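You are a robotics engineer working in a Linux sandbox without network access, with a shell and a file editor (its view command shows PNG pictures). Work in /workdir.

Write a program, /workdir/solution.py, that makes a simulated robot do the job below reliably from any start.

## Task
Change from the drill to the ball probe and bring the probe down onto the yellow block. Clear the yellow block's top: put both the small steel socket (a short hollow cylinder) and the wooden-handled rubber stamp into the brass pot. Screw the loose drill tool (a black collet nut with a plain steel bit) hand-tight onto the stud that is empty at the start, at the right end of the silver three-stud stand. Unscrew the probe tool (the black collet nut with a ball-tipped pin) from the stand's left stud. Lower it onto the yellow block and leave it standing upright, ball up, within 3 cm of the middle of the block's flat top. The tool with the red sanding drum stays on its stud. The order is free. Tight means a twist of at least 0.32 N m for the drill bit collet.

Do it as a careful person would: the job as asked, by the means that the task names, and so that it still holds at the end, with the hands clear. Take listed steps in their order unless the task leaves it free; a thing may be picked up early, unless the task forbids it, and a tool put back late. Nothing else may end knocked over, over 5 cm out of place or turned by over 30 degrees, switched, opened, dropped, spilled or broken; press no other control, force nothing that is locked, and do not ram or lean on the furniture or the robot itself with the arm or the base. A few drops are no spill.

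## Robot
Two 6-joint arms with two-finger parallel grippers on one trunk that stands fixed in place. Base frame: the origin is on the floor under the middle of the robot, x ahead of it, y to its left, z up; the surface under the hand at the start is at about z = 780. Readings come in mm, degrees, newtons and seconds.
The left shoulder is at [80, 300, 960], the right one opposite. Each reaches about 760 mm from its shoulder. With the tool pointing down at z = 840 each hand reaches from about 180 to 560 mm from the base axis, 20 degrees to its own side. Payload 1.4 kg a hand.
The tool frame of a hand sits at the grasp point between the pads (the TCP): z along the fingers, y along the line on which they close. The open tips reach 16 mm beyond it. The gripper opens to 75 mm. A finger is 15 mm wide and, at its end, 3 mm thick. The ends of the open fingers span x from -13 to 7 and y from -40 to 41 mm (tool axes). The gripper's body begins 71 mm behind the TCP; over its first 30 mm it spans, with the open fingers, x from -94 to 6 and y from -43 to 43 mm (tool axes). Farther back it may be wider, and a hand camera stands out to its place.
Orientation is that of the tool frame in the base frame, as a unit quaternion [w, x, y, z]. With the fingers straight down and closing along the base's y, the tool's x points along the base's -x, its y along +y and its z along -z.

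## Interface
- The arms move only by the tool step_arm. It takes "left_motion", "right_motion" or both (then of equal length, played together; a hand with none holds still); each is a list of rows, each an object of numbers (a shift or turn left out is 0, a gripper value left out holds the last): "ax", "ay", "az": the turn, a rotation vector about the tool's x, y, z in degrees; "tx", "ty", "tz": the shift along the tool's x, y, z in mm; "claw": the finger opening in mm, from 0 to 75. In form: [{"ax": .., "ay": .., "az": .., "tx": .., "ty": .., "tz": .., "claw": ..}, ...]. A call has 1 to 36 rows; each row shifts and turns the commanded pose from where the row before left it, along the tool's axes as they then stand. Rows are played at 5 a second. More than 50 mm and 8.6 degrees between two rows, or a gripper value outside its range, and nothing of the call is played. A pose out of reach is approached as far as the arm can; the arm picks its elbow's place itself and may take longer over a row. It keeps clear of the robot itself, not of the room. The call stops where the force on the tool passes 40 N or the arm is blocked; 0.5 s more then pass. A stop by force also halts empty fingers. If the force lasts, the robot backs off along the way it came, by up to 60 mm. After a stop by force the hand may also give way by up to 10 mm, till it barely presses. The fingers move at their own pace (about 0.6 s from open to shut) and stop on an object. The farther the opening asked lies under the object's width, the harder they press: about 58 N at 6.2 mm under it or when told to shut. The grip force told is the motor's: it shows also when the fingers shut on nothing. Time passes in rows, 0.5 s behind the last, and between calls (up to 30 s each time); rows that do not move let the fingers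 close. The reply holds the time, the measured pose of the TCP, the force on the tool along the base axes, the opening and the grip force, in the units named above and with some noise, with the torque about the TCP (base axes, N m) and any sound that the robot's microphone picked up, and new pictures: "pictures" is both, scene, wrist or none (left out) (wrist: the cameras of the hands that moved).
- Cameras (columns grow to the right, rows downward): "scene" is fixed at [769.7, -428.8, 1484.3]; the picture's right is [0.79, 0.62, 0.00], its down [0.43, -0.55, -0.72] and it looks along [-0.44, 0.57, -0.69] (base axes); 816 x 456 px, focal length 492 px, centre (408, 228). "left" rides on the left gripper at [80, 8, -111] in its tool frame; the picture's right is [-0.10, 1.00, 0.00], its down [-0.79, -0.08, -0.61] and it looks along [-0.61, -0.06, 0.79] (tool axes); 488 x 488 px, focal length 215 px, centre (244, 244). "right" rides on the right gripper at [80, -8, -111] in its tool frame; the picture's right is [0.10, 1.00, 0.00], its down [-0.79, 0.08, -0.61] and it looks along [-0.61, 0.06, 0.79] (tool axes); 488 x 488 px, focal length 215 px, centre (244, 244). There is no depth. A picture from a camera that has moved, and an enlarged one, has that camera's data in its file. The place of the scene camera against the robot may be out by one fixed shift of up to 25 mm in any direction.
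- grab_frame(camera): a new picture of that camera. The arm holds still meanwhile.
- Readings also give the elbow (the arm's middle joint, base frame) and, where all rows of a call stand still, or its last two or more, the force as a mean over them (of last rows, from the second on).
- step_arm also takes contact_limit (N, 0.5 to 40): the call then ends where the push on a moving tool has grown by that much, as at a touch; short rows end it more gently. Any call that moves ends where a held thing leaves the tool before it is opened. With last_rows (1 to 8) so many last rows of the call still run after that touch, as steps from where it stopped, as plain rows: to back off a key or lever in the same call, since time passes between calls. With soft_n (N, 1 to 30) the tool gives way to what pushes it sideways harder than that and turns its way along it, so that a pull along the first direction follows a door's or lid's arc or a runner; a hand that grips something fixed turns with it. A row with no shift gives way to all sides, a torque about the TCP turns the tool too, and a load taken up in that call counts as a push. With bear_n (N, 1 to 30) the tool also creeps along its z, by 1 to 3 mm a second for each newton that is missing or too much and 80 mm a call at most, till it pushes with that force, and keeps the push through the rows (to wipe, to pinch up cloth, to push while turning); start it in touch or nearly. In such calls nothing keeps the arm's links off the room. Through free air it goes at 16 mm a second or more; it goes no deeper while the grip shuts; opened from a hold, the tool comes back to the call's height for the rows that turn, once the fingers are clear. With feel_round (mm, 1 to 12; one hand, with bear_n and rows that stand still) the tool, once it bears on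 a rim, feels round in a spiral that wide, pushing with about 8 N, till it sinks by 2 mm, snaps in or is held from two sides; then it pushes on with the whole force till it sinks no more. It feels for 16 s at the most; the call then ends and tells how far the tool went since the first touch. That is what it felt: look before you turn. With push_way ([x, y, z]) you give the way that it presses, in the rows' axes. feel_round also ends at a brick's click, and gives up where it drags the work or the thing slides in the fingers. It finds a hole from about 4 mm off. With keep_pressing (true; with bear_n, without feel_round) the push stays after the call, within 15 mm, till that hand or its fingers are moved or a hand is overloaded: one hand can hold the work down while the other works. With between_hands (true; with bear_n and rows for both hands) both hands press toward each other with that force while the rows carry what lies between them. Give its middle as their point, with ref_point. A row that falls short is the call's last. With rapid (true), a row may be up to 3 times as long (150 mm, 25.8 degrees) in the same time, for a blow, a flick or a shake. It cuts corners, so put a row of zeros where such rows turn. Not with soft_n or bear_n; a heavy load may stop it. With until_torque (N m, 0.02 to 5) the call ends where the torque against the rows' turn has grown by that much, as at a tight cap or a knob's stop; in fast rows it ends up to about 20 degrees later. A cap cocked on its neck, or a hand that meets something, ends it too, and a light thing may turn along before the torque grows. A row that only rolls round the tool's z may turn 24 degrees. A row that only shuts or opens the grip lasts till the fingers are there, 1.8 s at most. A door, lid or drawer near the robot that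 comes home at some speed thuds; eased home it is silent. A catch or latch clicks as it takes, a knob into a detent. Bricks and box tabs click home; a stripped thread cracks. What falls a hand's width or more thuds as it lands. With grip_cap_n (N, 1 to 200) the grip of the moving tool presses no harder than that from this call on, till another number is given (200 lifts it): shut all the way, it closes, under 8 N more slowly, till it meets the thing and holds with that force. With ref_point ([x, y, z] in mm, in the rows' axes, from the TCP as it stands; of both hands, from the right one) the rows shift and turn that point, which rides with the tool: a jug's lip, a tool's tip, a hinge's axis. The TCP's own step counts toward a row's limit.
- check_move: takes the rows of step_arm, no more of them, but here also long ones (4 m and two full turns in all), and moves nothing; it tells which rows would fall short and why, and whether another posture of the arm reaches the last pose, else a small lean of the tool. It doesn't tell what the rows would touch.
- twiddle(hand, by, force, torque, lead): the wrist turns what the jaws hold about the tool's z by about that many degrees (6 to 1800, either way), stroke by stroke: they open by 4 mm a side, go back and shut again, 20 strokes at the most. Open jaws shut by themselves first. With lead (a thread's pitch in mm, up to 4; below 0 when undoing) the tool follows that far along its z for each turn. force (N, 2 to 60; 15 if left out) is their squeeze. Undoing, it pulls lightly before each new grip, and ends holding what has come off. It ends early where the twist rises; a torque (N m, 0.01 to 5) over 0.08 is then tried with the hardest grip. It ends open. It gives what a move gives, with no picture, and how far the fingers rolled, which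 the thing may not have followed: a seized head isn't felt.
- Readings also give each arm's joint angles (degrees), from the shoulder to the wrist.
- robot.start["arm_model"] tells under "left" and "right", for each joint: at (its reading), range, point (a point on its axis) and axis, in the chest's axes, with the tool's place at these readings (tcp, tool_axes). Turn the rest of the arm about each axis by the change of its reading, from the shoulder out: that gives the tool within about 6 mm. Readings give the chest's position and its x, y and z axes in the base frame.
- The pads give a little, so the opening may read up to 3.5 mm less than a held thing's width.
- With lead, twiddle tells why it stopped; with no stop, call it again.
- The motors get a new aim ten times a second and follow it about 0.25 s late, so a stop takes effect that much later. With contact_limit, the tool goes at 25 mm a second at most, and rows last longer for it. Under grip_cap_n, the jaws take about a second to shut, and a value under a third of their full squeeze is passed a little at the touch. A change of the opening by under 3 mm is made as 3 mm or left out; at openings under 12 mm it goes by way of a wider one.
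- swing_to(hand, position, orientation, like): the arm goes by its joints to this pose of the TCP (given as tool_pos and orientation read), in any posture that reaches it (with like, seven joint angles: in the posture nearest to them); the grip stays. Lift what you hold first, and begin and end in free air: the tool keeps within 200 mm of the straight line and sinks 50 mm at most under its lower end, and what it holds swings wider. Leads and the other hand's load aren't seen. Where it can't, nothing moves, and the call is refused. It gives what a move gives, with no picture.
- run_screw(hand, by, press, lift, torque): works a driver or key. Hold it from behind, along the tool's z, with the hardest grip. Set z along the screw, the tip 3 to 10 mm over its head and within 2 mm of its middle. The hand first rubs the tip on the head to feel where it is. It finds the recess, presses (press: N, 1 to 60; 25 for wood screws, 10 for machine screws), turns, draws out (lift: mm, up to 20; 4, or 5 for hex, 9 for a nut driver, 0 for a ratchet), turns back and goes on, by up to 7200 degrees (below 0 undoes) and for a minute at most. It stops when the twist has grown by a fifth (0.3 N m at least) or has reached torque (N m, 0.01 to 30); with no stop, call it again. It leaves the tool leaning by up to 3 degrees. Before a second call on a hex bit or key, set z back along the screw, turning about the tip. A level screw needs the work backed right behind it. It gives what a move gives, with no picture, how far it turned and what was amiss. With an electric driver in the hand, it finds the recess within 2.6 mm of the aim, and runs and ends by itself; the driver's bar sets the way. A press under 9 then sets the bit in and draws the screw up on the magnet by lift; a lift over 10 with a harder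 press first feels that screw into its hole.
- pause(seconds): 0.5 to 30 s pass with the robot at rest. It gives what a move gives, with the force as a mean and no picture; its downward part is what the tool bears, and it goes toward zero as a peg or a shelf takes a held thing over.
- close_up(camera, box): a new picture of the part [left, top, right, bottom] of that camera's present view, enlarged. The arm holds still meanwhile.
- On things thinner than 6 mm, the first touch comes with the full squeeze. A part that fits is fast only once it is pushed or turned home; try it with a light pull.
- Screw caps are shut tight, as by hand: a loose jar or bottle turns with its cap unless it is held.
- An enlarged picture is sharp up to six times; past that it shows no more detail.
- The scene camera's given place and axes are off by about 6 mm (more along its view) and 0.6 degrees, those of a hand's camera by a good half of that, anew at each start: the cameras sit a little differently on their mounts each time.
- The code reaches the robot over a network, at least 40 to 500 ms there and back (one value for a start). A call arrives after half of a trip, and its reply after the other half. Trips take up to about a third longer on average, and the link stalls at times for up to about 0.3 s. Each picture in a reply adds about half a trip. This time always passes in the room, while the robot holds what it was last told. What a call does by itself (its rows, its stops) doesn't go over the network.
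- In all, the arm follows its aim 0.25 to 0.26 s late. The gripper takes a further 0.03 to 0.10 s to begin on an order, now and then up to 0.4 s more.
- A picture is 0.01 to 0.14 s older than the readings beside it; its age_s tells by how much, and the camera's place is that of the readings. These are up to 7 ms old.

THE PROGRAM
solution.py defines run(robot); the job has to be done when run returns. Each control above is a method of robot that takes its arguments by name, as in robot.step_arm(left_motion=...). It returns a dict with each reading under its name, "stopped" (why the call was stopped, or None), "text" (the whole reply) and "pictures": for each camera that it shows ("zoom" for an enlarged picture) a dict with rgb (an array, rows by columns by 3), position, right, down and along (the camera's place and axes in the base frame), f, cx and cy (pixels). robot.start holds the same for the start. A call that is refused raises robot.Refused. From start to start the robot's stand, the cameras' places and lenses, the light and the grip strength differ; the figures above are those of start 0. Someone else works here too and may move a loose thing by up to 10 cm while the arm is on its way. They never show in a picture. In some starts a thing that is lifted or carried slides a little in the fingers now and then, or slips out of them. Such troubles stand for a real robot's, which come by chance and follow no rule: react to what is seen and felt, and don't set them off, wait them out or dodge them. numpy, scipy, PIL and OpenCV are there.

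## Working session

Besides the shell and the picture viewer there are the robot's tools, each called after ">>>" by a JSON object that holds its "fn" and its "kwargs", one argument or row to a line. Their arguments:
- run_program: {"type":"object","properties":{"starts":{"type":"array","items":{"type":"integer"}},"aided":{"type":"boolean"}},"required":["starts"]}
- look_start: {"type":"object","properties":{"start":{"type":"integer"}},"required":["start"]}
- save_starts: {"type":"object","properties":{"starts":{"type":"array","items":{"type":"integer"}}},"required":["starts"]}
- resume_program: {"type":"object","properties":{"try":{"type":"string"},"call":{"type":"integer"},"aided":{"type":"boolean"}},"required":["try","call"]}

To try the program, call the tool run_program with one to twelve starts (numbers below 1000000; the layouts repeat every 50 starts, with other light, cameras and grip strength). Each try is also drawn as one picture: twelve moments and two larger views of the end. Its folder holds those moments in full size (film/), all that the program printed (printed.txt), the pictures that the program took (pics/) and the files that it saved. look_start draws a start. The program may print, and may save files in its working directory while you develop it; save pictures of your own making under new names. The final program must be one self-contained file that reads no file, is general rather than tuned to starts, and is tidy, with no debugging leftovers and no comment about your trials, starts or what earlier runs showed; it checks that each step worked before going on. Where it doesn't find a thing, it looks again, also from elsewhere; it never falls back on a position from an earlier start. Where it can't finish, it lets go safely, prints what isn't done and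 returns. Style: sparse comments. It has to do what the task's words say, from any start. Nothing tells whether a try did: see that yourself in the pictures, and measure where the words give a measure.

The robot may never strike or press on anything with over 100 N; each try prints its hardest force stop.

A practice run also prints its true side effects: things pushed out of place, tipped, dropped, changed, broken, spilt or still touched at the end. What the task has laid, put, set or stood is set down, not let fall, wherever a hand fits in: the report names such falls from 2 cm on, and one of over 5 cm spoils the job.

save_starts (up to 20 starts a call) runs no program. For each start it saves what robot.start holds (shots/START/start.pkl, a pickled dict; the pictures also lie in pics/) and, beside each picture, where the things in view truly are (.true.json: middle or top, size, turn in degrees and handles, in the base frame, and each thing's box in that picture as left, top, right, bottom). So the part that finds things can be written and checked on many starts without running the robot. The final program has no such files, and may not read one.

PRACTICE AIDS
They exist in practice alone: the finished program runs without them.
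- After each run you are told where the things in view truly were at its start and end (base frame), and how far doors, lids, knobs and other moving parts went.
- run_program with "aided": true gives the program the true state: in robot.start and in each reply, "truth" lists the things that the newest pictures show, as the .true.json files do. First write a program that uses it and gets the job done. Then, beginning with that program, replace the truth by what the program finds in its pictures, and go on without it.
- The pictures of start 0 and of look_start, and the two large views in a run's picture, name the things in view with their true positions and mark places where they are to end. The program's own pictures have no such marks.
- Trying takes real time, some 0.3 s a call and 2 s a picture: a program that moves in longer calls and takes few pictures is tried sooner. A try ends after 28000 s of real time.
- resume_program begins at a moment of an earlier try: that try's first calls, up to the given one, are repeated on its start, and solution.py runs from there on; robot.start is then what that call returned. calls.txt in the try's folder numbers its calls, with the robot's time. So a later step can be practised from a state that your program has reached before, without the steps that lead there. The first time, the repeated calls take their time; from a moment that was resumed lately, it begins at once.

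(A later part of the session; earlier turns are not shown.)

>>> {"fn": "run_program", "kwargs": {
  "starts": [0,1,2,3,4,5]
}}

```text
start 0: the program ran to its end; ended at 681 s after 333 calls; force stops 0; side effects: none; picture: runs/019_start0/film.png
truly, at the start (base frame, mm): socket middle [580.0, 144.0, 852.0], turned -90.0 degrees; brass oil pot middle [600.0, -120.0, 820.0], turned -90.0 degrees; rubber stamp middle [580.0, 78.0, 872.0], turned -90.0 degrees; right collet stud middle [400.0, -5.0, 809.0], turned -90.0 degrees; left collet stud middle [400.0, 165.0, 809.0], turned -90.0 degrees; ball probe collet middle [400.0, 165.0, 853.0], turned -90.0 degrees; yellow block top top [580.0, 110.0, 835.0], turned 0.0 degrees; sanding block middle [380.0, 480.0, 795.0], turned -80.0 degrees; sanding drum collet middle [400.0, 80.0, 853.0], turned -90.0 degrees; drill bit collet middle [490.0, -110.0, 817.0], turned -90.0 degrees; small yellow block middle [578.0, 110.0, 813.0], turned 0.0 degrees; sponge middle [380.0, 630.0, 796.0]; index card middle [510.0, 640.0, 781.0], turned -95.0 degrees; molded cover middle [680.0, 570.0, 797.0], turned -86.0 degrees; scrap tin middle [800.0, 350.0, 818.0], turned -90.0 degrees
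truly, at the end (base frame, mm): socket middle [625.0, -118.0, 798.0], turned -98.0 degrees; brass oil pot middle [606.0, -122.0, 820.0], turned -87.0 degrees; rubber stamp middle [592.0, -124.0, 844.0], turned -106.0 degrees; right collet stud middle [400.0, -5.0, 809.0], turned -90.0 degrees; left collet stud middle [400.0, 165.0, 809.0], turned -90.0 degrees; ball probe collet middle [582.0, 109.0, 873.0], turned -17.0 degrees; yellow block top top [580.0, 110.0, 835.0], turned 0.0 degrees; sanding block middle [380.0, 480.0, 795.0], turned -80.0 degrees; sanding drum collet middle [400.0, 80.0, 853.0], turned -90.0 degrees; sponge middle [380.0, 630.0, 796.0]; drill bit collet middle [400.0, -5.0, 853.0], turned -5.0 degrees; index card middle [510.0, 640.0, 781.0], turned -95.0 degrees; small yellow block middle [578.0, 110.0, 813.0], turned 0.0 degrees

start 1: the program ran to its end; ended at 713 s after 464 calls; force stops 0; side effects: none; picture: runs/019_start1/film.png
truly, at the start (base frame, mm): socket middle [680.0, 144.0, 852.0], turned -90.0 degrees; brass oil pot middle [700.0, -120.0, 820.0], turned -90.0 degrees; rubber stamp middle [680.0, 78.0, 872.0], turned -90.0 degrees; right collet stud middle [500.0, -5.0, 809.0], turned -90.0 degrees; left collet stud middle [500.0, 165.0, 809.0], turned -90.0 degrees; ball probe collet middle [500.0, 165.0, 853.0], turned -90.0 degrees; yellow block top top [680.0, 110.0, 835.0], turned 0.0 degrees; sanding block middle [480.0, 480.0, 795.0], turned -80.0 degrees; sanding drum collet middle [500.0, 80.0, 853.0], turned -90.0 degrees; drill bit collet middle [590.0, -110.0, 817.0], turned -90.0 degrees; small yellow block middle [678.0, 110.0, 813.0], turned 0.0 degrees; sponge middle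 [480.0, 630.0, 796.0]; index card middle [610.0, 640.0, 781.0], turned -95.0 degrees
truly, at the end (base frame, mm): socket middle [729.0, -112.0, 798.0], turned -130.0 degrees; brass oil pot middle [705.0, -119.0, 820.0], turned -90.0 degrees; rubber stamp middle [693.0, -122.0, 841.0], turned -135.0 degrees; right collet stud middle [500.0, -5.0, 809.0], turned -90.0 degrees; left collet stud middle [500.0, 165.0, 809.0], turned -90.0 degrees; ball probe collet middle [680.0, 110.0, 873.0], turned -44.0 degrees; yellow block top top [680.0, 110.0, 835.0], turned 0.0 degrees; sanding block middle [480.0, 480.0, 795.0], turned -80.0 degrees; sponge middle [480.0, 630.0, 796.0]; sanding drum collet middle [500.0, 80.0, 853.0], turned -90.0 degrees; drill bit collet middle [500.0, -5.0, 853.0], turned -13.0 degrees

start 2: the program ran to its end; ended at 582 s after 409 calls; force stops 0; side effects: none; picture: runs/019_start2/film.png
truly, at the start (base frame, mm): socket middle [630.0, 94.0, 852.0], turned -90.0 degrees; brass oil pot middle [650.0, -170.0, 820.0], turned -90.0 degrees; rubber stamp middle [630.0, 28.0, 872.0], turned -90.0 degrees; right collet stud middle [450.0, -55.0, 809.0], turned -90.0 degrees; left collet stud middle [450.0, 115.0, 809.0], turned -90.0 degrees; ball probe collet middle [450.0, 115.0, 853.0], turned -90.0 degrees; yellow block top top [630.0, 60.0, 835.0], turned 0.0 degrees; sanding block middle [430.0, 430.0, 795.0], turned -80.0 degrees; drill bit collet middle [540.0, -160.0, 817.0], turned -90.0 degrees; sanding drum collet middle [450.0, 30.0, 853.0], turned -90.0 degrees; sponge middle [430.0, 580.0, 796.0]; small yellow block middle [628.0, 60.0, 813.0], turned 0.0 degrees; index card middle [560.0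, 590.0, 781.0], turned -95.0 degrees; molded cover middle [730.0, 520.0, 797.0], turned -86.0 degrees; marker pen middle [400.0, 730.0, 789.0], turned -85.0 degrees
truly, at the end (base frame, mm): socket middle [678.0, -166.0, 798.0], turned -108.0 degrees; brass oil pot middle [657.0, -169.0, 820.0], turned -90.0 degrees; rubber stamp middle [643.0, -170.0, 843.0], turned -110.0 degrees; right collet stud middle [450.0, -55.0, 809.0], turned -90.0 degrees; left collet stud middle [450.0, 115.0, 809.0], turned -90.0 degrees; ball probe collet middle [635.0, 58.0, 873.0], turned -98.0 degrees; yellow block top top [630.0, 60.0, 835.0], turned 0.0 degrees; sanding block middle [430.0, 430.0, 795.0], turned -80.0 degrees; sponge middle [430.0, 580.0, 796.0]; drill bit collet middle [450.0, -55.0, 853.0], turned -16.0 degrees; sanding drum collet middle [450.0, 30.0, 853.0], turned -90.0 degrees; index card middle [560.0, 590.0, 781.0], turned -95.0 degrees; marker pen middle [400.0, 730.0, 789.0], turned -85.0 degrees

start 3: the program ran to its end; ended at 732 s after 407 calls; force stops 0; side effects: none; picture: runs/019_start3/film.png
truly, at the start (base frame, mm): socket middle [630.0, 194.0, 852.0], turned -90.0 degrees; brass oil pot middle [650.0, -70.0, 820.0], turned -90.0 degrees; rubber stamp middle [630.0, 128.0, 872.0], turned -90.0 degrees; right collet stud middle [450.0, 45.0, 809.0], turned -90.0 degrees; left collet stud middle [450.0, 215.0, 809.0], turned -90.0 degrees; ball probe collet middle [450.0, 215.0, 853.0], turned -90.0 degrees; yellow block top top [630.0, 160.0, 835.0], turned 0.0 degrees; sanding drum collet middle [450.0, 130.0, 853.0], turned -90.0 degrees; sanding block middle [430.0, 530.0, 795.0], turned -80.0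 degrees; small yellow block middle [628.0, 160.0, 813.0], turned 0.0 degrees; drill bit collet middle [540.0, -60.0, 817.0], turned -90.0 degrees; sponge middle [430.0, 680.0, 796.0]; index card middle [560.0, 690.0, 781.0], turned -95.0 degrees
truly, at the end (base frame, mm): socket middle [645.0, -86.0, 792.0], turned 56.0 degrees; brass oil pot middle [658.0, -70.0, 820.0], turned -89.0 degrees; rubber stamp middle [657.0, -70.0, 842.0], turned -135.0 degrees; right collet stud middle [450.0, 45.0, 809.0], turned -90.0 degrees; left collet stud middle [450.0, 215.0, 809.0], turned -90.0 degrees; ball probe collet middle [636.0, 160.0, 873.0], turned -15.0 degrees; yellow block top top [630.0, 160.0, 835.0], turned 0.0 degrees; sanding block middle [430.0, 530.0, 795.0], turned -80.0 degrees; sanding drum collet middle [450.0, 130.0, 853.0], turned -90.0 degrees; drill bit collet middle [450.0, 45.0, 853.0], turned -17.0 degrees; sponge middle [430.0, 680.0, 796.0]; small yellow block middle [628.0, 160.0, 813.0], turned 0.0 degrees
Not done: put the socket into the pot (the socket cannot be passed to the right hand).

start 4: the program ran to its end; ended at 672 s after 341 calls; force stops 1, the hardest at 40 N; side effects: none; picture: runs/019_start4/film.png
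truly, at the start (base frame, mm): socket middle [630.0, 144.0, 852.0], turned -90.0 degrees; brass oil pot middle [650.0, -120.0, 820.0], turned -90.0 degrees; rubber stamp middle [630.0, 78.0, 872.0], turned -90.0 degrees; right collet stud middle [450.0, -5.0, 809.0], turned -90.0 degrees; left collet stud middle [450.0, 165.0, 809.0], turned -90.0 degrees; ball probe collet middle [450.0, 165.0, 853.0], turned -90.0 degrees; yellow block top top [630.0, 110.0, 835.0], turned 0.0 degrees; sanding block middle [430.0, 480.0, 795.0], turned -80.0 degrees; sanding drum collet middle [450.0, 80.0, 853.0], turned -90.0 degrees; drill bit collet middle [540.0, -110.0, 817.0], turned -90.0 degrees; small yellow block middle [628.0, 110.0, 813.0], turned 0.0 degrees; index card middle [560.0, 640.0, 781.0], turned -95.0 degrees; molded cover middle [730.0, 570.0, 797.0], turned -86.0 degrees
truly, at the end (base frame, mm): socket middle [678.0, -111.0, 798.0], turned -124.0 degrees; brass oil pot middle [654.0, -119.0, 820.0], turned -89.0 degrees; rubber stamp middle [642.0, -123.0, 841.0], turned -105.0 degrees; right collet stud middle [450.0, -5.0, 809.0], turned -90.0 degrees; left collet stud middle [450.0, 165.0, 809.0], turned -90.0 degrees; ball probe collet middle [630.0, 110.0, 873.0], turned -17.0 degrees; yellow block top top [630.0, 110.0, 835.0], turned 0.0 degrees; sanding drum collet middle [450.0, 80.0, 853.0], turned -90.0 degrees; drill bit collet middle [450.0, -5.0, 853.0], turned -8.0 degrees

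start 5: the program ran to its end; ended at 593 s after 346 calls; force stops 0; side effects: none; picture: runs/019_start5/film.png
truly, at the start (base frame, mm): socket middle [580.0, 144.0, 852.0], turned -90.0 degrees; brass oil pot middle [600.0, -120.0, 820.0], turned -90.0 degrees; rubber stamp middle [580.0, 78.0, 872.0], turned -90.0 degrees; right collet stud middle [400.0, -5.0, 809.0], turned -90.0 degrees; left collet stud middle [400.0, 165.0, 809.0], turned -90.0 degrees; ball probe collet middle [400.0, 165.0, 853.0], turned -90.0 degrees; yellow block top top [580.0, 110.0, 835.0], turned 0.0 degrees; sanding block middle [380.0, 480.0, 795.0], turned -80.0 degrees; sanding drum collet middle [400.0, 80.0, 853.0], turned -90.0 degrees; drill bit collet middle [490.0, -110.0, 817.0], turned -90.0 degrees; small yellow block middle [578.0, 110.0, 813.0], turned 0.0 degrees; sponge middle [380.0, 630.0, 796.0]; index card middle [510.0, 640.0, 781.0], turned -95.0 degrees; molded cover middle [680.0, 570.0, 797.0], turned -86.0 degrees; scrap tin middle [800.0, 350.0, 818.0], turned -90.0 degrees
truly, at the end (base frame, mm): socket middle [632.0, -116.0, 798.0], turned -97.0 degrees; brass oil pot middle [609.0, -119.0, 820.0], turned -89.0 degrees; rubber stamp middle [596.0, -121.0, 842.0], turned -109.0 degrees; right collet stud middle [400.0, -5.0, 809.0], turned -90.0 degrees; left collet stud middle [400.0, 165.0, 809.0], turned -90.0 degrees; ball probe collet middle [563.0, 108.0, 873.0], turned -43.0 degrees; yellow block top top [580.0, 110.0, 835.0], turned 0.0 degrees; sanding block middle [380.0, 480.0, 795.0], turned -80.0 degrees; sanding drum collet middle [400.0, 80.0, 853.0], turned -90.0 degrees; sponge middle [380.0,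 630.0, 796.0]; index card middle [510.0, 640.0, 781.0], turned -95.0 degrees; drill bit collet middle [400.0, -5.0, 853.0], turned -10.0 degrees; small yellow block middle [578.0, 110.0, 813.0], turned 0.0 degrees
```

```bash
cd /workdir; for s in 0 1 2 3 4 5; do echo "== $s"; grep -E "^X!|Error|heard|STOP|X> search.*xx" runs/019_start$s/log.txt | grep -v "torque grew" | cut -c1-330; done
```

```text
== 0
== 1
== 2
X! pick: the socket was not where it had been
X! put_in_pot: the socket was not where it had been
== 3
#167 t=297.9 step_arm r n=11   p=[660.0, -63.1, 921.8] F=[-12.6, -5.1, -2.7] M=[0.02, -0.08, 0.0] w=0.0 g=42.4 STOP stopped in row 11 (right hand): the held thing left the tool; the commanded pose is now the measured one heard: thud stopped in row 11 (right hand): the held thing left the tool; the commanded pose is now the measu
X! put_in_pot: the socket slipped out of the fingers
X! search: the socket was not found
X! put_in_pot: the socket was not found
X! pass_over: the socket cannot be passed to the right hand
X! put_in_pot: the socket cannot be passed to the right hand
X! pass_over: the socket cannot be passed to the right hand
X! put_in_pot: the socket cannot be passed to the right hand
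X! pass_over: the socket cannot be passed to the right hand
X! put_in_pot: the socket cannot be passed to the right hand
== 4
#318 t=638.6 step_arm l n=15   p=[446.8, 165.3, 841.1] F=[1.6, 0.3, 0.6] M=[0.04, 0.06, 0.02] w=40.9 g=57.2 STOP stopped in row 14 (left hand): the force on the tool passed its limit at 40 N (the readings are from after the stop); the commanded pose is now the measured one stops so far: 1, the hardest at 40 N stopped in row 14 (
== 5
```

```bash
cd /workdir; for s in 0 1 2 3 4 5; do echo "== $s"; grep -E "detect\[|fit\[" runs/019_start$s/log.txt | sed -E 's/^ +(detect|fit)\[([0-9]+)\] ([a-z]+).*share ([0-9.]+).*/\2\3:\4/' | tr '\n' ' ' | sed 's/0\.//g'; echo; done
```

```text
== 0
1stand:82 2stand:85 3stand:86 4stand:70 5stand:85 6stand:71 7stamp:84 8stamp:29 9stamp:85 10stamp:19 11socket:61 12socket:00 13socket:68 14socket:38 15brass:80 16brass:12 17drill:00 18drill:83 19drill:30 20drill:00 21drill:82 22drill:91 23drill:91 24drill:89 25stud:89 26drill:95 27stud:96 28drill:71 29socket:83 30socket:83 31socket:88 32socket:94 33socket:89 34socket:88 35socket:88 36socket:90 37socket:87 38brass:85 39brass:85 40brass:86 41stamp:77 42stamp:79 43stamp:79 44stamp:77 45brass:73 46brass:89 47brass:91 48probe:89 49probe:80 50probe:94 51probe:92 52probe:85 
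== 1
1stand:60 2stand:74 3stand:70 4stand:77 5stand:86 6stand:78 7stamp:72 8stamp:31 9stamp:91 10stamp:27 11socket:56 12socket:26 13socket:71 14socket:39 15brass:61 16brass:13 17drill:21 18drill:63 19drill:17 20drill:00 21drill:84 22drill:89 23drill:94 24drill:86 25stud:94 26drill:95 27stud:85 28drill:85 29socket:77 30socket:70 31socket:78 32socket:80 33socket:75 34socket:75 35socket:74 36socket:78 37socket:83 38brass:58 39brass:76 40brass:87 41stamp:75 42stamp:84 43stamp:82 44stamp:55 45stamp:82 46stamp:77 47stamp:80 48stamp:77 49stamp:77 50stamp:82 51brass:87 52brass:94 53brass:78 54probe:79 55probe:76 56probe:74 57probe:75 58probe:79 
== 2
1stand:74 2stand:85 3stand:88 4stand:76 5stand:84 6stand:82 7stamp:84 8stamp:28 9stamp:95 10stamp:20 11socket:60 12socket:29 13socket:69 14socket:29 15brass:83 16brass:12 17drill:30 18drill:85 19drill:23 20drill:00 21drill:83 22drill:82 23drill:91 24drill:89 25stud:94 26drill:98 27stud:96 28drill:91 29socket:82 30socket:82 31socket:89 32socket:77 33socket:88 34socket:87 35socket:85 36socket:87 37socket:81 38socket:89 39brass:91 40brass:86 41brass:88 42stamp:75 43stamp:81 44stamp:85 45stamp:77 46brass:63 47brass:89 48brass:88 49probe:69 50probe:71 51probe:85 52probe:76 53probe:79 
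== 3
1stand:86 2stand:88 3stand:88 4stand:77 5stand:86 6stand:73 7stamp:91 8stamp:26 9stamp:86 10stamp:21 11socket:63 12socket:00 13socket:74 14socket:38 15brass:89 16brass:14 17drill:00 18drill:82 19drill:29 20drill:00 21drill:83 22drill:93 23drill:93 24drill:90 25stud:91 26drill:99 27stud:97 28drill:92 29socket:87 30socket:87 31socket:89 32socket:90 33socket:86 34socket:83 35socket:80 36socket:80 37socket:16 38socket:29 39socket:31 40socket:38 41socket:28 42socket:46 43socket:27 44socket:45 45stand:81 46socket:28 47socket:00 48socket:30 49socket:40 50socket:27 51socket:44 52socket:31 53socket:52 54stamp:78 55stamp:82 56stamp:78 57stamp:76 58stamp:83 59stamp:76 60stamp:81 61stamp:76 62stamp:75 63brass:90 64brass:96 65brass:94 66probe:90 67probe:85 68probe:61 69probe:89 70probe:91 71probe:87 
== 4
1stand:89 2stand:89 3stand:90 4stand:67 5stand:82 6stand:67 7stamp:91 8stamp:22 9stamp:85 10stamp:19 11socket:75 12socket:00 13socket:62 14socket:29 15brass:87 16brass:11 17drill:00 18drill:84 19drill:20 20drill:00 21drill:86 22drill:84 23drill:94 24drill:84 25stud:88 26drill:95 27stud:89 28drill:90 29socket:82 30socket:88 31socket:91 32socket:85 33socket:88 34socket:85 35socket:85 36socket:88 37socket:87 38brass:86 39brass:72 40brass:88 41stamp:72 42stamp:78 43stamp:83 44stamp:78 45brass:71 46brass:84 47brass:73 48probe:91 49probe:86 50probe:92 51probe:94 52probe:87 
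== 5
1stand:77 2stand:79 3stand:76 4stand:65 5stand:76 6stand:67 7stamp:78 8stamp:49 9stamp:84 10stamp:29 11socket:58 12socket:44 13socket:59 14socket:28 15brass:56 16brass:12 17drill:00 18drill:68 19drill:18 20drill:00 21drill:80 22drill:83 23drill:85 24drill:80 25stud:86 26drill:96 27stud:82 28drill:72 29socket:85 30socket:90 31socket:84 32socket:83 33socket:86 34socket:85 35socket:81 36socket:94 37socket:82 38brass:78 39brass:86 40brass:84 41stamp:76 42stamp:79 43stamp:82 44stamp:79 45brass:79 46brass:81 47brass:77 48probe:64 49probe:61 50probe:90 51probe:88 52probe:86 
```

```bash
cd /workdir; grep -B22 -A6 "X! pick" runs/019_start2/log.txt | cut -c1-170; echo ======; grep -B16 -A3 "slipped" runs/019_start3/log.txt | cut -c1-170; echo =====; grep -B14 -A26 "^#318" runs/019_start4/log.txt | cut -c1-170; echo ====; tail -22 runs/019_start5/log.txt | cut -c1-170; grep -E "stand \[" runs/019_start5/log.txt
```

```text
#165 t=262.5 step_arm l n=1   p=[567.3, -16.9, 864.4] F=[-6.9, 4.2, -1.8] M=[-0.02, -0.16, 0.03] w=16.0 g=59.1
#166 t=263.2 step_arm l n=1   p=[567.6, -16.7, 864.5] F=[2.0, -1.4, 1.1] M=[0.09, 0.11, 0.04] w=16.0 g=59.4
#167 t=264.0 step_arm l n=1   p=[569.2, -17.9, 864.4] F=[4.7, -3.2, 1.8] M=[0.05, 0.1, 0.04] w=16.0 g=58.7
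#168 t=264.8 step_arm l n=1   p=[570.9, -19.2, 864.3] F=[5.2, -3.9, 3.4] M=[0.11, 0.11, 0.05] w=16.0 g=59.0
#169 t=265.5 step_arm l n=1   p=[573.1, -21.0, 863.9] F=[8.1, -4.3, 4.2] M=[0.12, 0.2, 0.06] w=16.0 g=59.2
X< feel [ 8.9 19.1]
#170 t=266.5 step_arm l n=2   p=[567.8, -18.2, 864.6] F=[-5.1, 3.5, -2.3] M=[-0.06, -0.08, 0.05] w=16.0 g=59.2
X> release 16 35.0
#171 t=267.7 step_arm l n=2 [32.0]  p=[567.2, -17.7, 865.1] F=[-4.8, 1.1, -1.8] M=[-0.03, -0.05, 0.06] w=32.0 g=0.0
#172 t=268.9 step_arm l n=3   p=[567.0, -17.6, 892.2] F=[-1.8, 1.1, -2.9] M=[-0.08, -0.08, 0.0] w=32.0 g=0.1
#173 close_up {'camera': 'left', 'box': [192, 142, 278, 228]}
#174 t=270.0 pause r n=0  {'seconds': 0.5} p=[295.1, -364.0, 982.0] F=[1.1, -1.5, -0.6] M=[-0.02, 0.0, 0.01] w=59.2 g=0.1
#175 close_up {'camera': 'left', 'box': [192, 142, 278, 228]}
#176 t=271.2 pause r n=0  {'seconds': 0.5} p=[295.0, -364.0, 982.0] F=[1.3, -1.2, 1.3] M=[0.01, -0.02, 0.08] w=59.2 g=0.0
#177 close_up {'camera': 'left', 'box': [192, 141, 279, 228]}
#178 t=272.4 pause r n=0  {'seconds': 0.5} p=[295.0, -364.0, 982.0] F=[0.7, -0.1, -0.2] M=[0.03, -0.04, 0.01] w=59.2 g=0.1
   detect[33] socket [569.8 -19.5 831.8] [  4.    1.6 -36.5] share 0.88 0.3s
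X> pick socket 30 55
#179 t=277.7 step_arm l n=21   p=[298.1, 357.1, 980.5] F=[2.1, -0.9, 0.9] M=[-0.03, -0.05, -0.05] w=32.0 g=0.0
#180 t=281.5 step_arm r n=16 [39.8]  p=[569.6, -30.4, 897.7] F=[-12.7, -6.6, -2.1] M=[-0.02, -0.04, 0.06] w=40.2 g=0.1
#181 close_up {'camera': 'right', 'box': [190, 123, 308, 241]}
   detect[34] socket [592.5 -31.5 830.3] [  3.8   1.5 -36.5] share 0.87 0.4s
X! pick: the socket was not where it had been
X! put_in_pot: the socket was not where it had been
X> back_off
#182 t=283.2 step_arm r n=2 [58.2]  p=[570.6, -30.1, 898.2] F=[-6.9, -2.2, -0.1] M=[-0.06, 0.04, 0.05] w=58.2 g=0.1
#183 t=284.7 step_arm r n=5   p=[571.7, -29.2, 941.9] F=[-8.7, -3.7, -2.4] M=[0.02, -0.07, -0.01] w=58.2 g=0.0
X> put_in_pot socket
X> search brass pot
======
#156 t=284.2 step_arm r n=1   p=[569.5, 78.9, 876.9] F=[0.6, 0.0, 0.0] M=[0.03, 0.01, 0.07] w=39.9 g=0.0
#157 close_up {'camera': 'right', 'box': [204, 150, 285, 232]}
   detect[35] socket [572.5  88.9 832.3] [  3.8   1.6 -36.8] share 0.80 0.2s
#158 t=286.1 step_arm r n=4   p=[567.4, 76.5, 852.2] F=[1.9, 0.7, 1.0] M=[-0.03, 0.08, 0.03] w=39.9 g=0.1
#159 t=286.9 step_arm r n=1   p=[568.9, 77.6, 853.7] F=[-3.6, -2.7, -1.6] M=[0.0, -0.06, 0.06] w=39.9 g=0.1
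#160 t=287.7 step_arm r n=1   p=[569.1, 77.1, 855.3] F=[7.0, 4.9, -1.3] M=[-0.01, 0.03, -0.01] w=39.9 g=0.0
#161 t=288.6 step_arm r n=1   p=[568.0, 77.2, 856.7] F=[-0.2, -0.4, -2.4] M=[0.04, -0.03, 0.0] w=39.9 g=0.1
#162 t=289.5 step_arm r n=1   p=[569.5, 79.1, 864.6] F=[0.1, 0.0, 0.4] M=[-0.05, 0.05, 0.0] w=39.9 g=0.1
#163 t=290.3 step_arm r n=1   p=[570.0, 77.5, 859.3] F=[-10.9, -6.4, -0.6] M=[0.04, -0.11, -0.11] w=39.9 g=0.2
#164 t=291.5 step_arm r n=2 [0.0]  p=[569.7, 78.3, 861.1] F=[-7.0, -4.3, 0.0] M=[0.04, -0.07, 0.0] w=17.9 g=56.2
#165 t=292.9 step_arm r n=4   p=[569.5, 77.2, 876.7] F=[-5.9, -4.4, -2.6] M=[0.05, -0.05, 0.02] w=17.9 g=56.6
#166 close_up {'camera': 'right', 'box': [201, 170, 289, 259]}
   fit[36] socket [15.1 -0.1 29. ] [  86.2 -115.6  -32.3] moved [-0.4  0.3  0.6  0.1  0.6 -0.1] share 0.80
X> socket_release
X< socket_release [ 9.6  3.9 60.8] tilt 47 low 26 1.6s
#167 t=297.9 step_arm r n=11   p=[660.0, -63.1, 921.8] F=[-12.6, -5.1, -2.7] M=[0.02, -0.08, 0.0] w=0.0 g=42.4 STOP stopped in row 11 (right hand): the held thing left th
X! put_in_pot: the socket slipped out of the fingers
X> back_off
#168 t=300.1 step_arm r n=2 [18.0]  p=[660.7, -63.0, 925.9] F=[-0.4, -0.8, 0.1] M=[-0.03, -0.01, -0.02] w=17.9 g=0.1
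#169 t=301.1 step_arm r n=2   p=[652.2, -66.1, 917.3] F=[1.7, 1.2, -2.0] M=[-0.02, -0.03, 0.0] w=17.9 g=0.0
=====
#304 t=609.1 step_arm l n=2   p=[446.9, 163.4, 840.7] F=[3.1, -0.5, 2.1] M=[-0.05, 0.29, -0.15] w=41.2 g=57.1
#305 t=610.4 step_arm l n=2 [57.5]  p=[444.3, 164.8, 838.0] F=[1.1, -0.2, 0.1] M=[0.01, 0.05, -0.05] w=57.0 g=0.1
#306 t=614.4 step_arm l n=15   p=[454.3, 163.9, 841.2] F=[-8.0, -0.3, 0.2] M=[0.07, 0.02, 0.07] w=57.0 g=0.0
#307 t=615.5 step_arm l n=1   p=[455.2, 166.4, 838.2] F=[-4.6, -0.9, 0.3] M=[0.0, -0.03, 0.08] w=57.0 g=0.2
#308 t=617.1 step_arm l n=2 [0.0]  p=[455.6, 166.2, 838.6] F=[-2.3, 0.0, -0.2] M=[0.06, -0.03, 0.01] w=41.2 g=56.9
#309 t=621.0 step_arm l n=15   p=[447.1, 163.8, 840.5] F=[-2.1, 3.4, 0.3] M=[0.28, 0.13, -0.15] w=41.2 g=56.4
#310 t=622.8 step_arm l n=3   p=[447.2, 163.6, 841.7] F=[7.0, -0.1, -11.4] M=[0.67, 0.32, -0.1] w=41.2 g=57.1
#311 t=624.0 step_arm l n=1   p=[447.2, 163.8, 841.8] F=[5.0, 1.5, -14.6] M=[0.64, 0.09, -0.06] w=41.2 g=56.1
#312 t=625.1 step_arm l n=1   p=[447.0, 163.8, 841.9] F=[5.9, 2.0, -15.1] M=[0.71, 0.11, -0.08] w=41.2 g=56.6
#313 t=626.5 step_arm l n=2   p=[447.3, 163.6, 840.4] F=[-1.1, 3.1, 2.6] M=[-0.13, 0.16, -0.13] w=41.2 g=57.0
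#314 t=628.2 step_arm l n=2 [57.5]  p=[447.0, 162.7, 840.7] F=[-0.5, 1.7, 0.5] M=[0.06, -0.02, -0.08] w=57.0 g=0.2
#315 t=632.2 step_arm l n=15   p=[450.7, 165.0, 837.6] F=[-7.9, -0.8, -0.2] M=[0.02, -0.03, 0.08] w=57.0 g=0.0
#316 t=633.3 step_arm l n=1   p=[456.2, 166.1, 838.8] F=[-5.3, 0.4, -0.2] M=[-0.01, 0.02, 0.04] w=57.0 g=0.1
#317 t=634.9 step_arm l n=2 [0.0]  p=[455.7, 166.2, 838.8] F=[-2.7, 0.1, -0.6] M=[0.06, -0.1, 0.04] w=40.9 g=57.3
#318 t=638.6 step_arm l n=15   p=[446.8, 165.3, 841.1] F=[1.6, 0.3, 0.6] M=[0.04, 0.06, 0.02] w=40.9 g=57.2 STOP stopped in row 14 (left hand): the force on the tool pass
#319 t=640.1 step_arm l n=3   p=[441.1, 167.9, 848.1] F=[-3.9, 2.7, -2.3] M=[0.02, -0.13, -0.05] w=40.9 g=57.0 stops so far: 1, the hardest at 40 N
#320 t=641.3 step_arm l n=1   p=[441.4, 168.1, 851.9] F=[0.1, 0.1, -3.5] M=[0.03, -0.07, 0.04] w=40.9 g=57.1 stops so far: 1, the hardest at 40 N
#321 close_up {'camera': 'left', 'box': [167, 179, 333, 346]}
#322 t=643.4 pause r n=0  {'seconds': 0.5} p=[290.7, -360.6, 985.1] F=[0.2, 0.0, -0.6] M=[0.0, 0.0, 0.01] w=40.0 g=0.0 stops so far: 1, the hardest at 40 N
#323 close_up {'camera': 'left', 'box': [167, 179, 333, 345]}
   fit[50] probe tool [ 8.5  0.2 19. ] [   0.1 -143.7    0.3] moved [ 1.1  0.2 -1.  -0.2 -3.7  0.1] share 0.92
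X> set_down
#324 t=648.0 step_arm l n=13   p=[629.1, 112.7, 871.5] F=[7.5, -2.9, -0.1] M=[0.03, 0.11, 0.06] w=40.9 g=57.3 stops so far: 1, the hardest at 40 N
#325 close_up {'camera': 'left', 'box': [164, 176, 335, 347]}
   fit[51] probe tool [ 8.4  0.2 19.2] [   0.  -144.     0.2] moved [-0.1  0.   0.2  0.1 -0.3 -0. ] share 0.94
#326 t=650.1 step_arm l n=2   p=[628.1, 114.9, 857.5] F=[3.6, -1.2, -1.6] M=[-0.02, 0.07, 0.05] w=40.9 g=57.2 stops so far: 1, the hardest at 40 N
#327 t=651.3 step_arm l n=1   p=[629.6, 115.1, 857.8] F=[10.1, -4.8, -2.1] M=[-0.05, 0.02, 0.0] w=40.9 g=56.6 stops so far: 1, the hardest at 40 N
#328 t=652.5 step_arm l n=1   p=[630.1, 115.1, 862.7] F=[-2.8, 0.1, -2.5] M=[-0.02, -0.01, 0.04] w=40.9 g=56.7 stops so far: 1, the hardest at 40 N
#329 t=653.6 step_arm l n=1   p=[630.5, 115.8, 861.4] F=[5.4, -2.9, -0.3] M=[0.0, 0.04, 0.02] w=40.9 g=56.5 stops so far: 1, the hardest at 40 N
#330 t=654.8 step_arm l n=1   p=[630.9, 115.4, 860.8] F=[1.1, 0.2, -1.2] M=[-0.03, 0.03, 0.01] w=40.9 g=56.5 stops so far: 1, the hardest at 40 N
#331 t=655.9 step_arm l n=1   p=[630.9, 115.4, 857.2] F=[5.6, -2.2, 0.1] M=[0.01, 0.08, 0.01] w=40.9 g=57.0 stops so far: 1, the hardest at 40 N
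#332 t=657.1 step_arm l n=1   p=[632.2, 114.7, 856.7] F=[2.7, -1.6, 1.2] M=[0.05, 0.15, -0.01] w=40.9 g=56.9 stops so far: 1, the hardest at 40 N
#333 t=658.2 step_arm l n=1   p=[632.3, 114.9, 856.7] F=[8.9, -4.4, 3.0] M=[0.0, 0.18, -0.01] w=40.9 g=57.2 stops so far: 1, the hardest at 40 N
#334 t=659.4 step_arm l n=1   p=[633.0, 114.6, 856.8] F=[7.5, -4.4, 3.4] M=[0.09, 0.21, 0.01] w=40.9 g=57.0 stops so far: 1, the hardest at 40 N
X< feel [ 5.8 18.2]
#335 t=660.7 step_arm l n=2   p=[629.4, 115.8, 858.4] F=[-5.3, 2.0, -2.7] M=[-0.01, -0.07, -0.03] w=40.9 g=56.8 stops so far: 1, the hardest at 40 N
X> release 16 91.5
#336 t=662.3 step_arm l n=2 [56.9]  p=[631.8, 115.3, 859.7] F=[1.7, -0.7, -0.8] M=[-0.04, 0.03, 0.0] w=57.0 g=0.1 stops so far: 1, the hardest at 40 N
#337 t=664.9 step_arm l n=8   p=[610.6, 123.1, 953.3] F=[13.0, -4.7, 2.7] M=[-0.05, 0.0, -0.04] w=57.0 g=0.1 stops so far: 1, the hardest at 40 N
#338 close_up {'camera': 'left', 'box': [170, 95, 299, 225]}
#339 t=667.0 pause r n=0  {'seconds': 0.5} p=[290.7, -360.6, 985.2] F=[0.1, 0.5, 0.5] M=[0.02, 0.0, 0.01] w=40.0 g=0.0 stops so far: 1, the hardest at 40 N
====
#331 t=572.0 step_arm l n=3   p=[389.6, 161.5, 851.2] F=[0.3, 1.5, -3.9] M=[0.05, -0.05, 0.0] w=41.2 g=56.9
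#332 close_up {'camera': 'left', 'box': [154, 172, 336, 354]}
   fit[50] probe tool [ 4.5 -0.3 20.6] [  -0.4 -154.2   -1.6] moved [ 0.  -0.3 -1.2  1.1  0.8 -0.5] share 0.90
X> set_down
#333 t=576.0 step_arm l n=13   p=[559.6, 112.7, 876.6] F=[-8.1, 3.0, -2.7] M=[-0.02, -0.02, 0.03] w=41.2 g=57.2
#334 close_up {'camera': 'left', 'box': [155, 173, 338, 356]}
   fit[51] probe tool [ 4.8 -0.2 20.4] [  -0.3 -153.8   -1.5] moved [ 0.3  0.1 -0.2 -0.1  0.3  0.1] share 0.88
#335 t=577.4 step_arm l n=2   p=[559.8, 110.0, 866.9] F=[5.4, -2.2, -0.1] M=[0.06, 0.05, -0.03] w=41.2 g=56.6
#336 t=578.4 step_arm l n=1   p=[562.3, 109.1, 865.1] F=[1.8, -0.4, 1.8] M=[0.05, 0.06, -0.02] w=41.2 g=56.4
#337 t=579.3 step_arm l n=1   p=[560.8, 109.6, 860.5] F=[-0.3, -0.5, 0.6] M=[0.03, 0.06, 0.02] w=41.2 g=57.2
#338 t=580.4 step_arm l n=1   p=[560.1, 109.5, 856.1] F=[0.1, 0.2, 0.1] M=[-0.01, 0.05, -0.06] w=41.2 g=57.3
#339 t=581.3 step_arm l n=1   p=[560.6, 109.1, 856.0] F=[7.4, -4.2, 4.2] M=[0.08, 0.04, 0.03] w=41.2 g=57.1
#340 t=582.2 step_arm l n=1   p=[560.6, 109.2, 855.7] F=[5.1, -2.8, 5.9] M=[0.07, 0.05, 0.04] w=41.2 g=57.8
#341 t=583.3 step_arm l n=1   p=[560.6, 108.8, 855.5] F=[8.2, -4.2, 5.7] M=[0.12, 0.15, -0.01] w=41.2 g=57.2
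X< feel [11.5 12.5]
#342 t=584.2 step_arm l n=1   p=[560.7, 109.3, 855.8] F=[-3.4, 0.7, 2.0] M=[0.06, 0.0, 0.06] w=41.2 g=57.6
X> release 16 91.5
#343 t=585.5 step_arm l n=2 [57.2]  p=[560.6, 109.3, 854.8] F=[-6.2, 2.9, 0.5] M=[0.04, 0.0, -0.02] w=57.1 g=0.0
#344 t=587.9 step_arm l n=8   p=[561.4, 108.2, 938.9] F=[-10.1, 5.1, -3.1] M=[-0.03, -0.07, -0.03] w=57.1 g=0.1
#345 close_up {'camera': 'left', 'box': [161, 94, 305, 238]}
   detect[52] probe tool [563.1 110.  837.6] [  4.6   0.5 -20.7] share 0.86 0.3s
#346 t=592.8 step_arm l n=17   p=[291.9, 361.8, 979.8] F=[1.0, 0.5, 1.0] M=[0.01, 0.0, -0.01] w=57.1 g=0.1
   detect[1] stand [407.7  78.6 771.3] [-1.7 -2.2 -2.1] share 0.77 1.8s
   detect[2] stand [390.6  87.1 779.8] [ 1.4  1.1 -1.4] share 0.79 0.6s
   detect[3] stand [397.8  81.3 779.6] [ 0.2  0.3 -0.3] share 0.76 0.5s
   detect[4] stand [401.1  71.  774.7] [-1.2 -0.1  2.8] share 0.65 0.4s
   detect[5] stand [400.6  81.3 780.5] [0.2 1.2 0.4] share 0.76 0.6s
   detect[6] stand [406.7  83.5 774.5] [ 1.2 -1.3  0.7] share 0.67 0.4s
```

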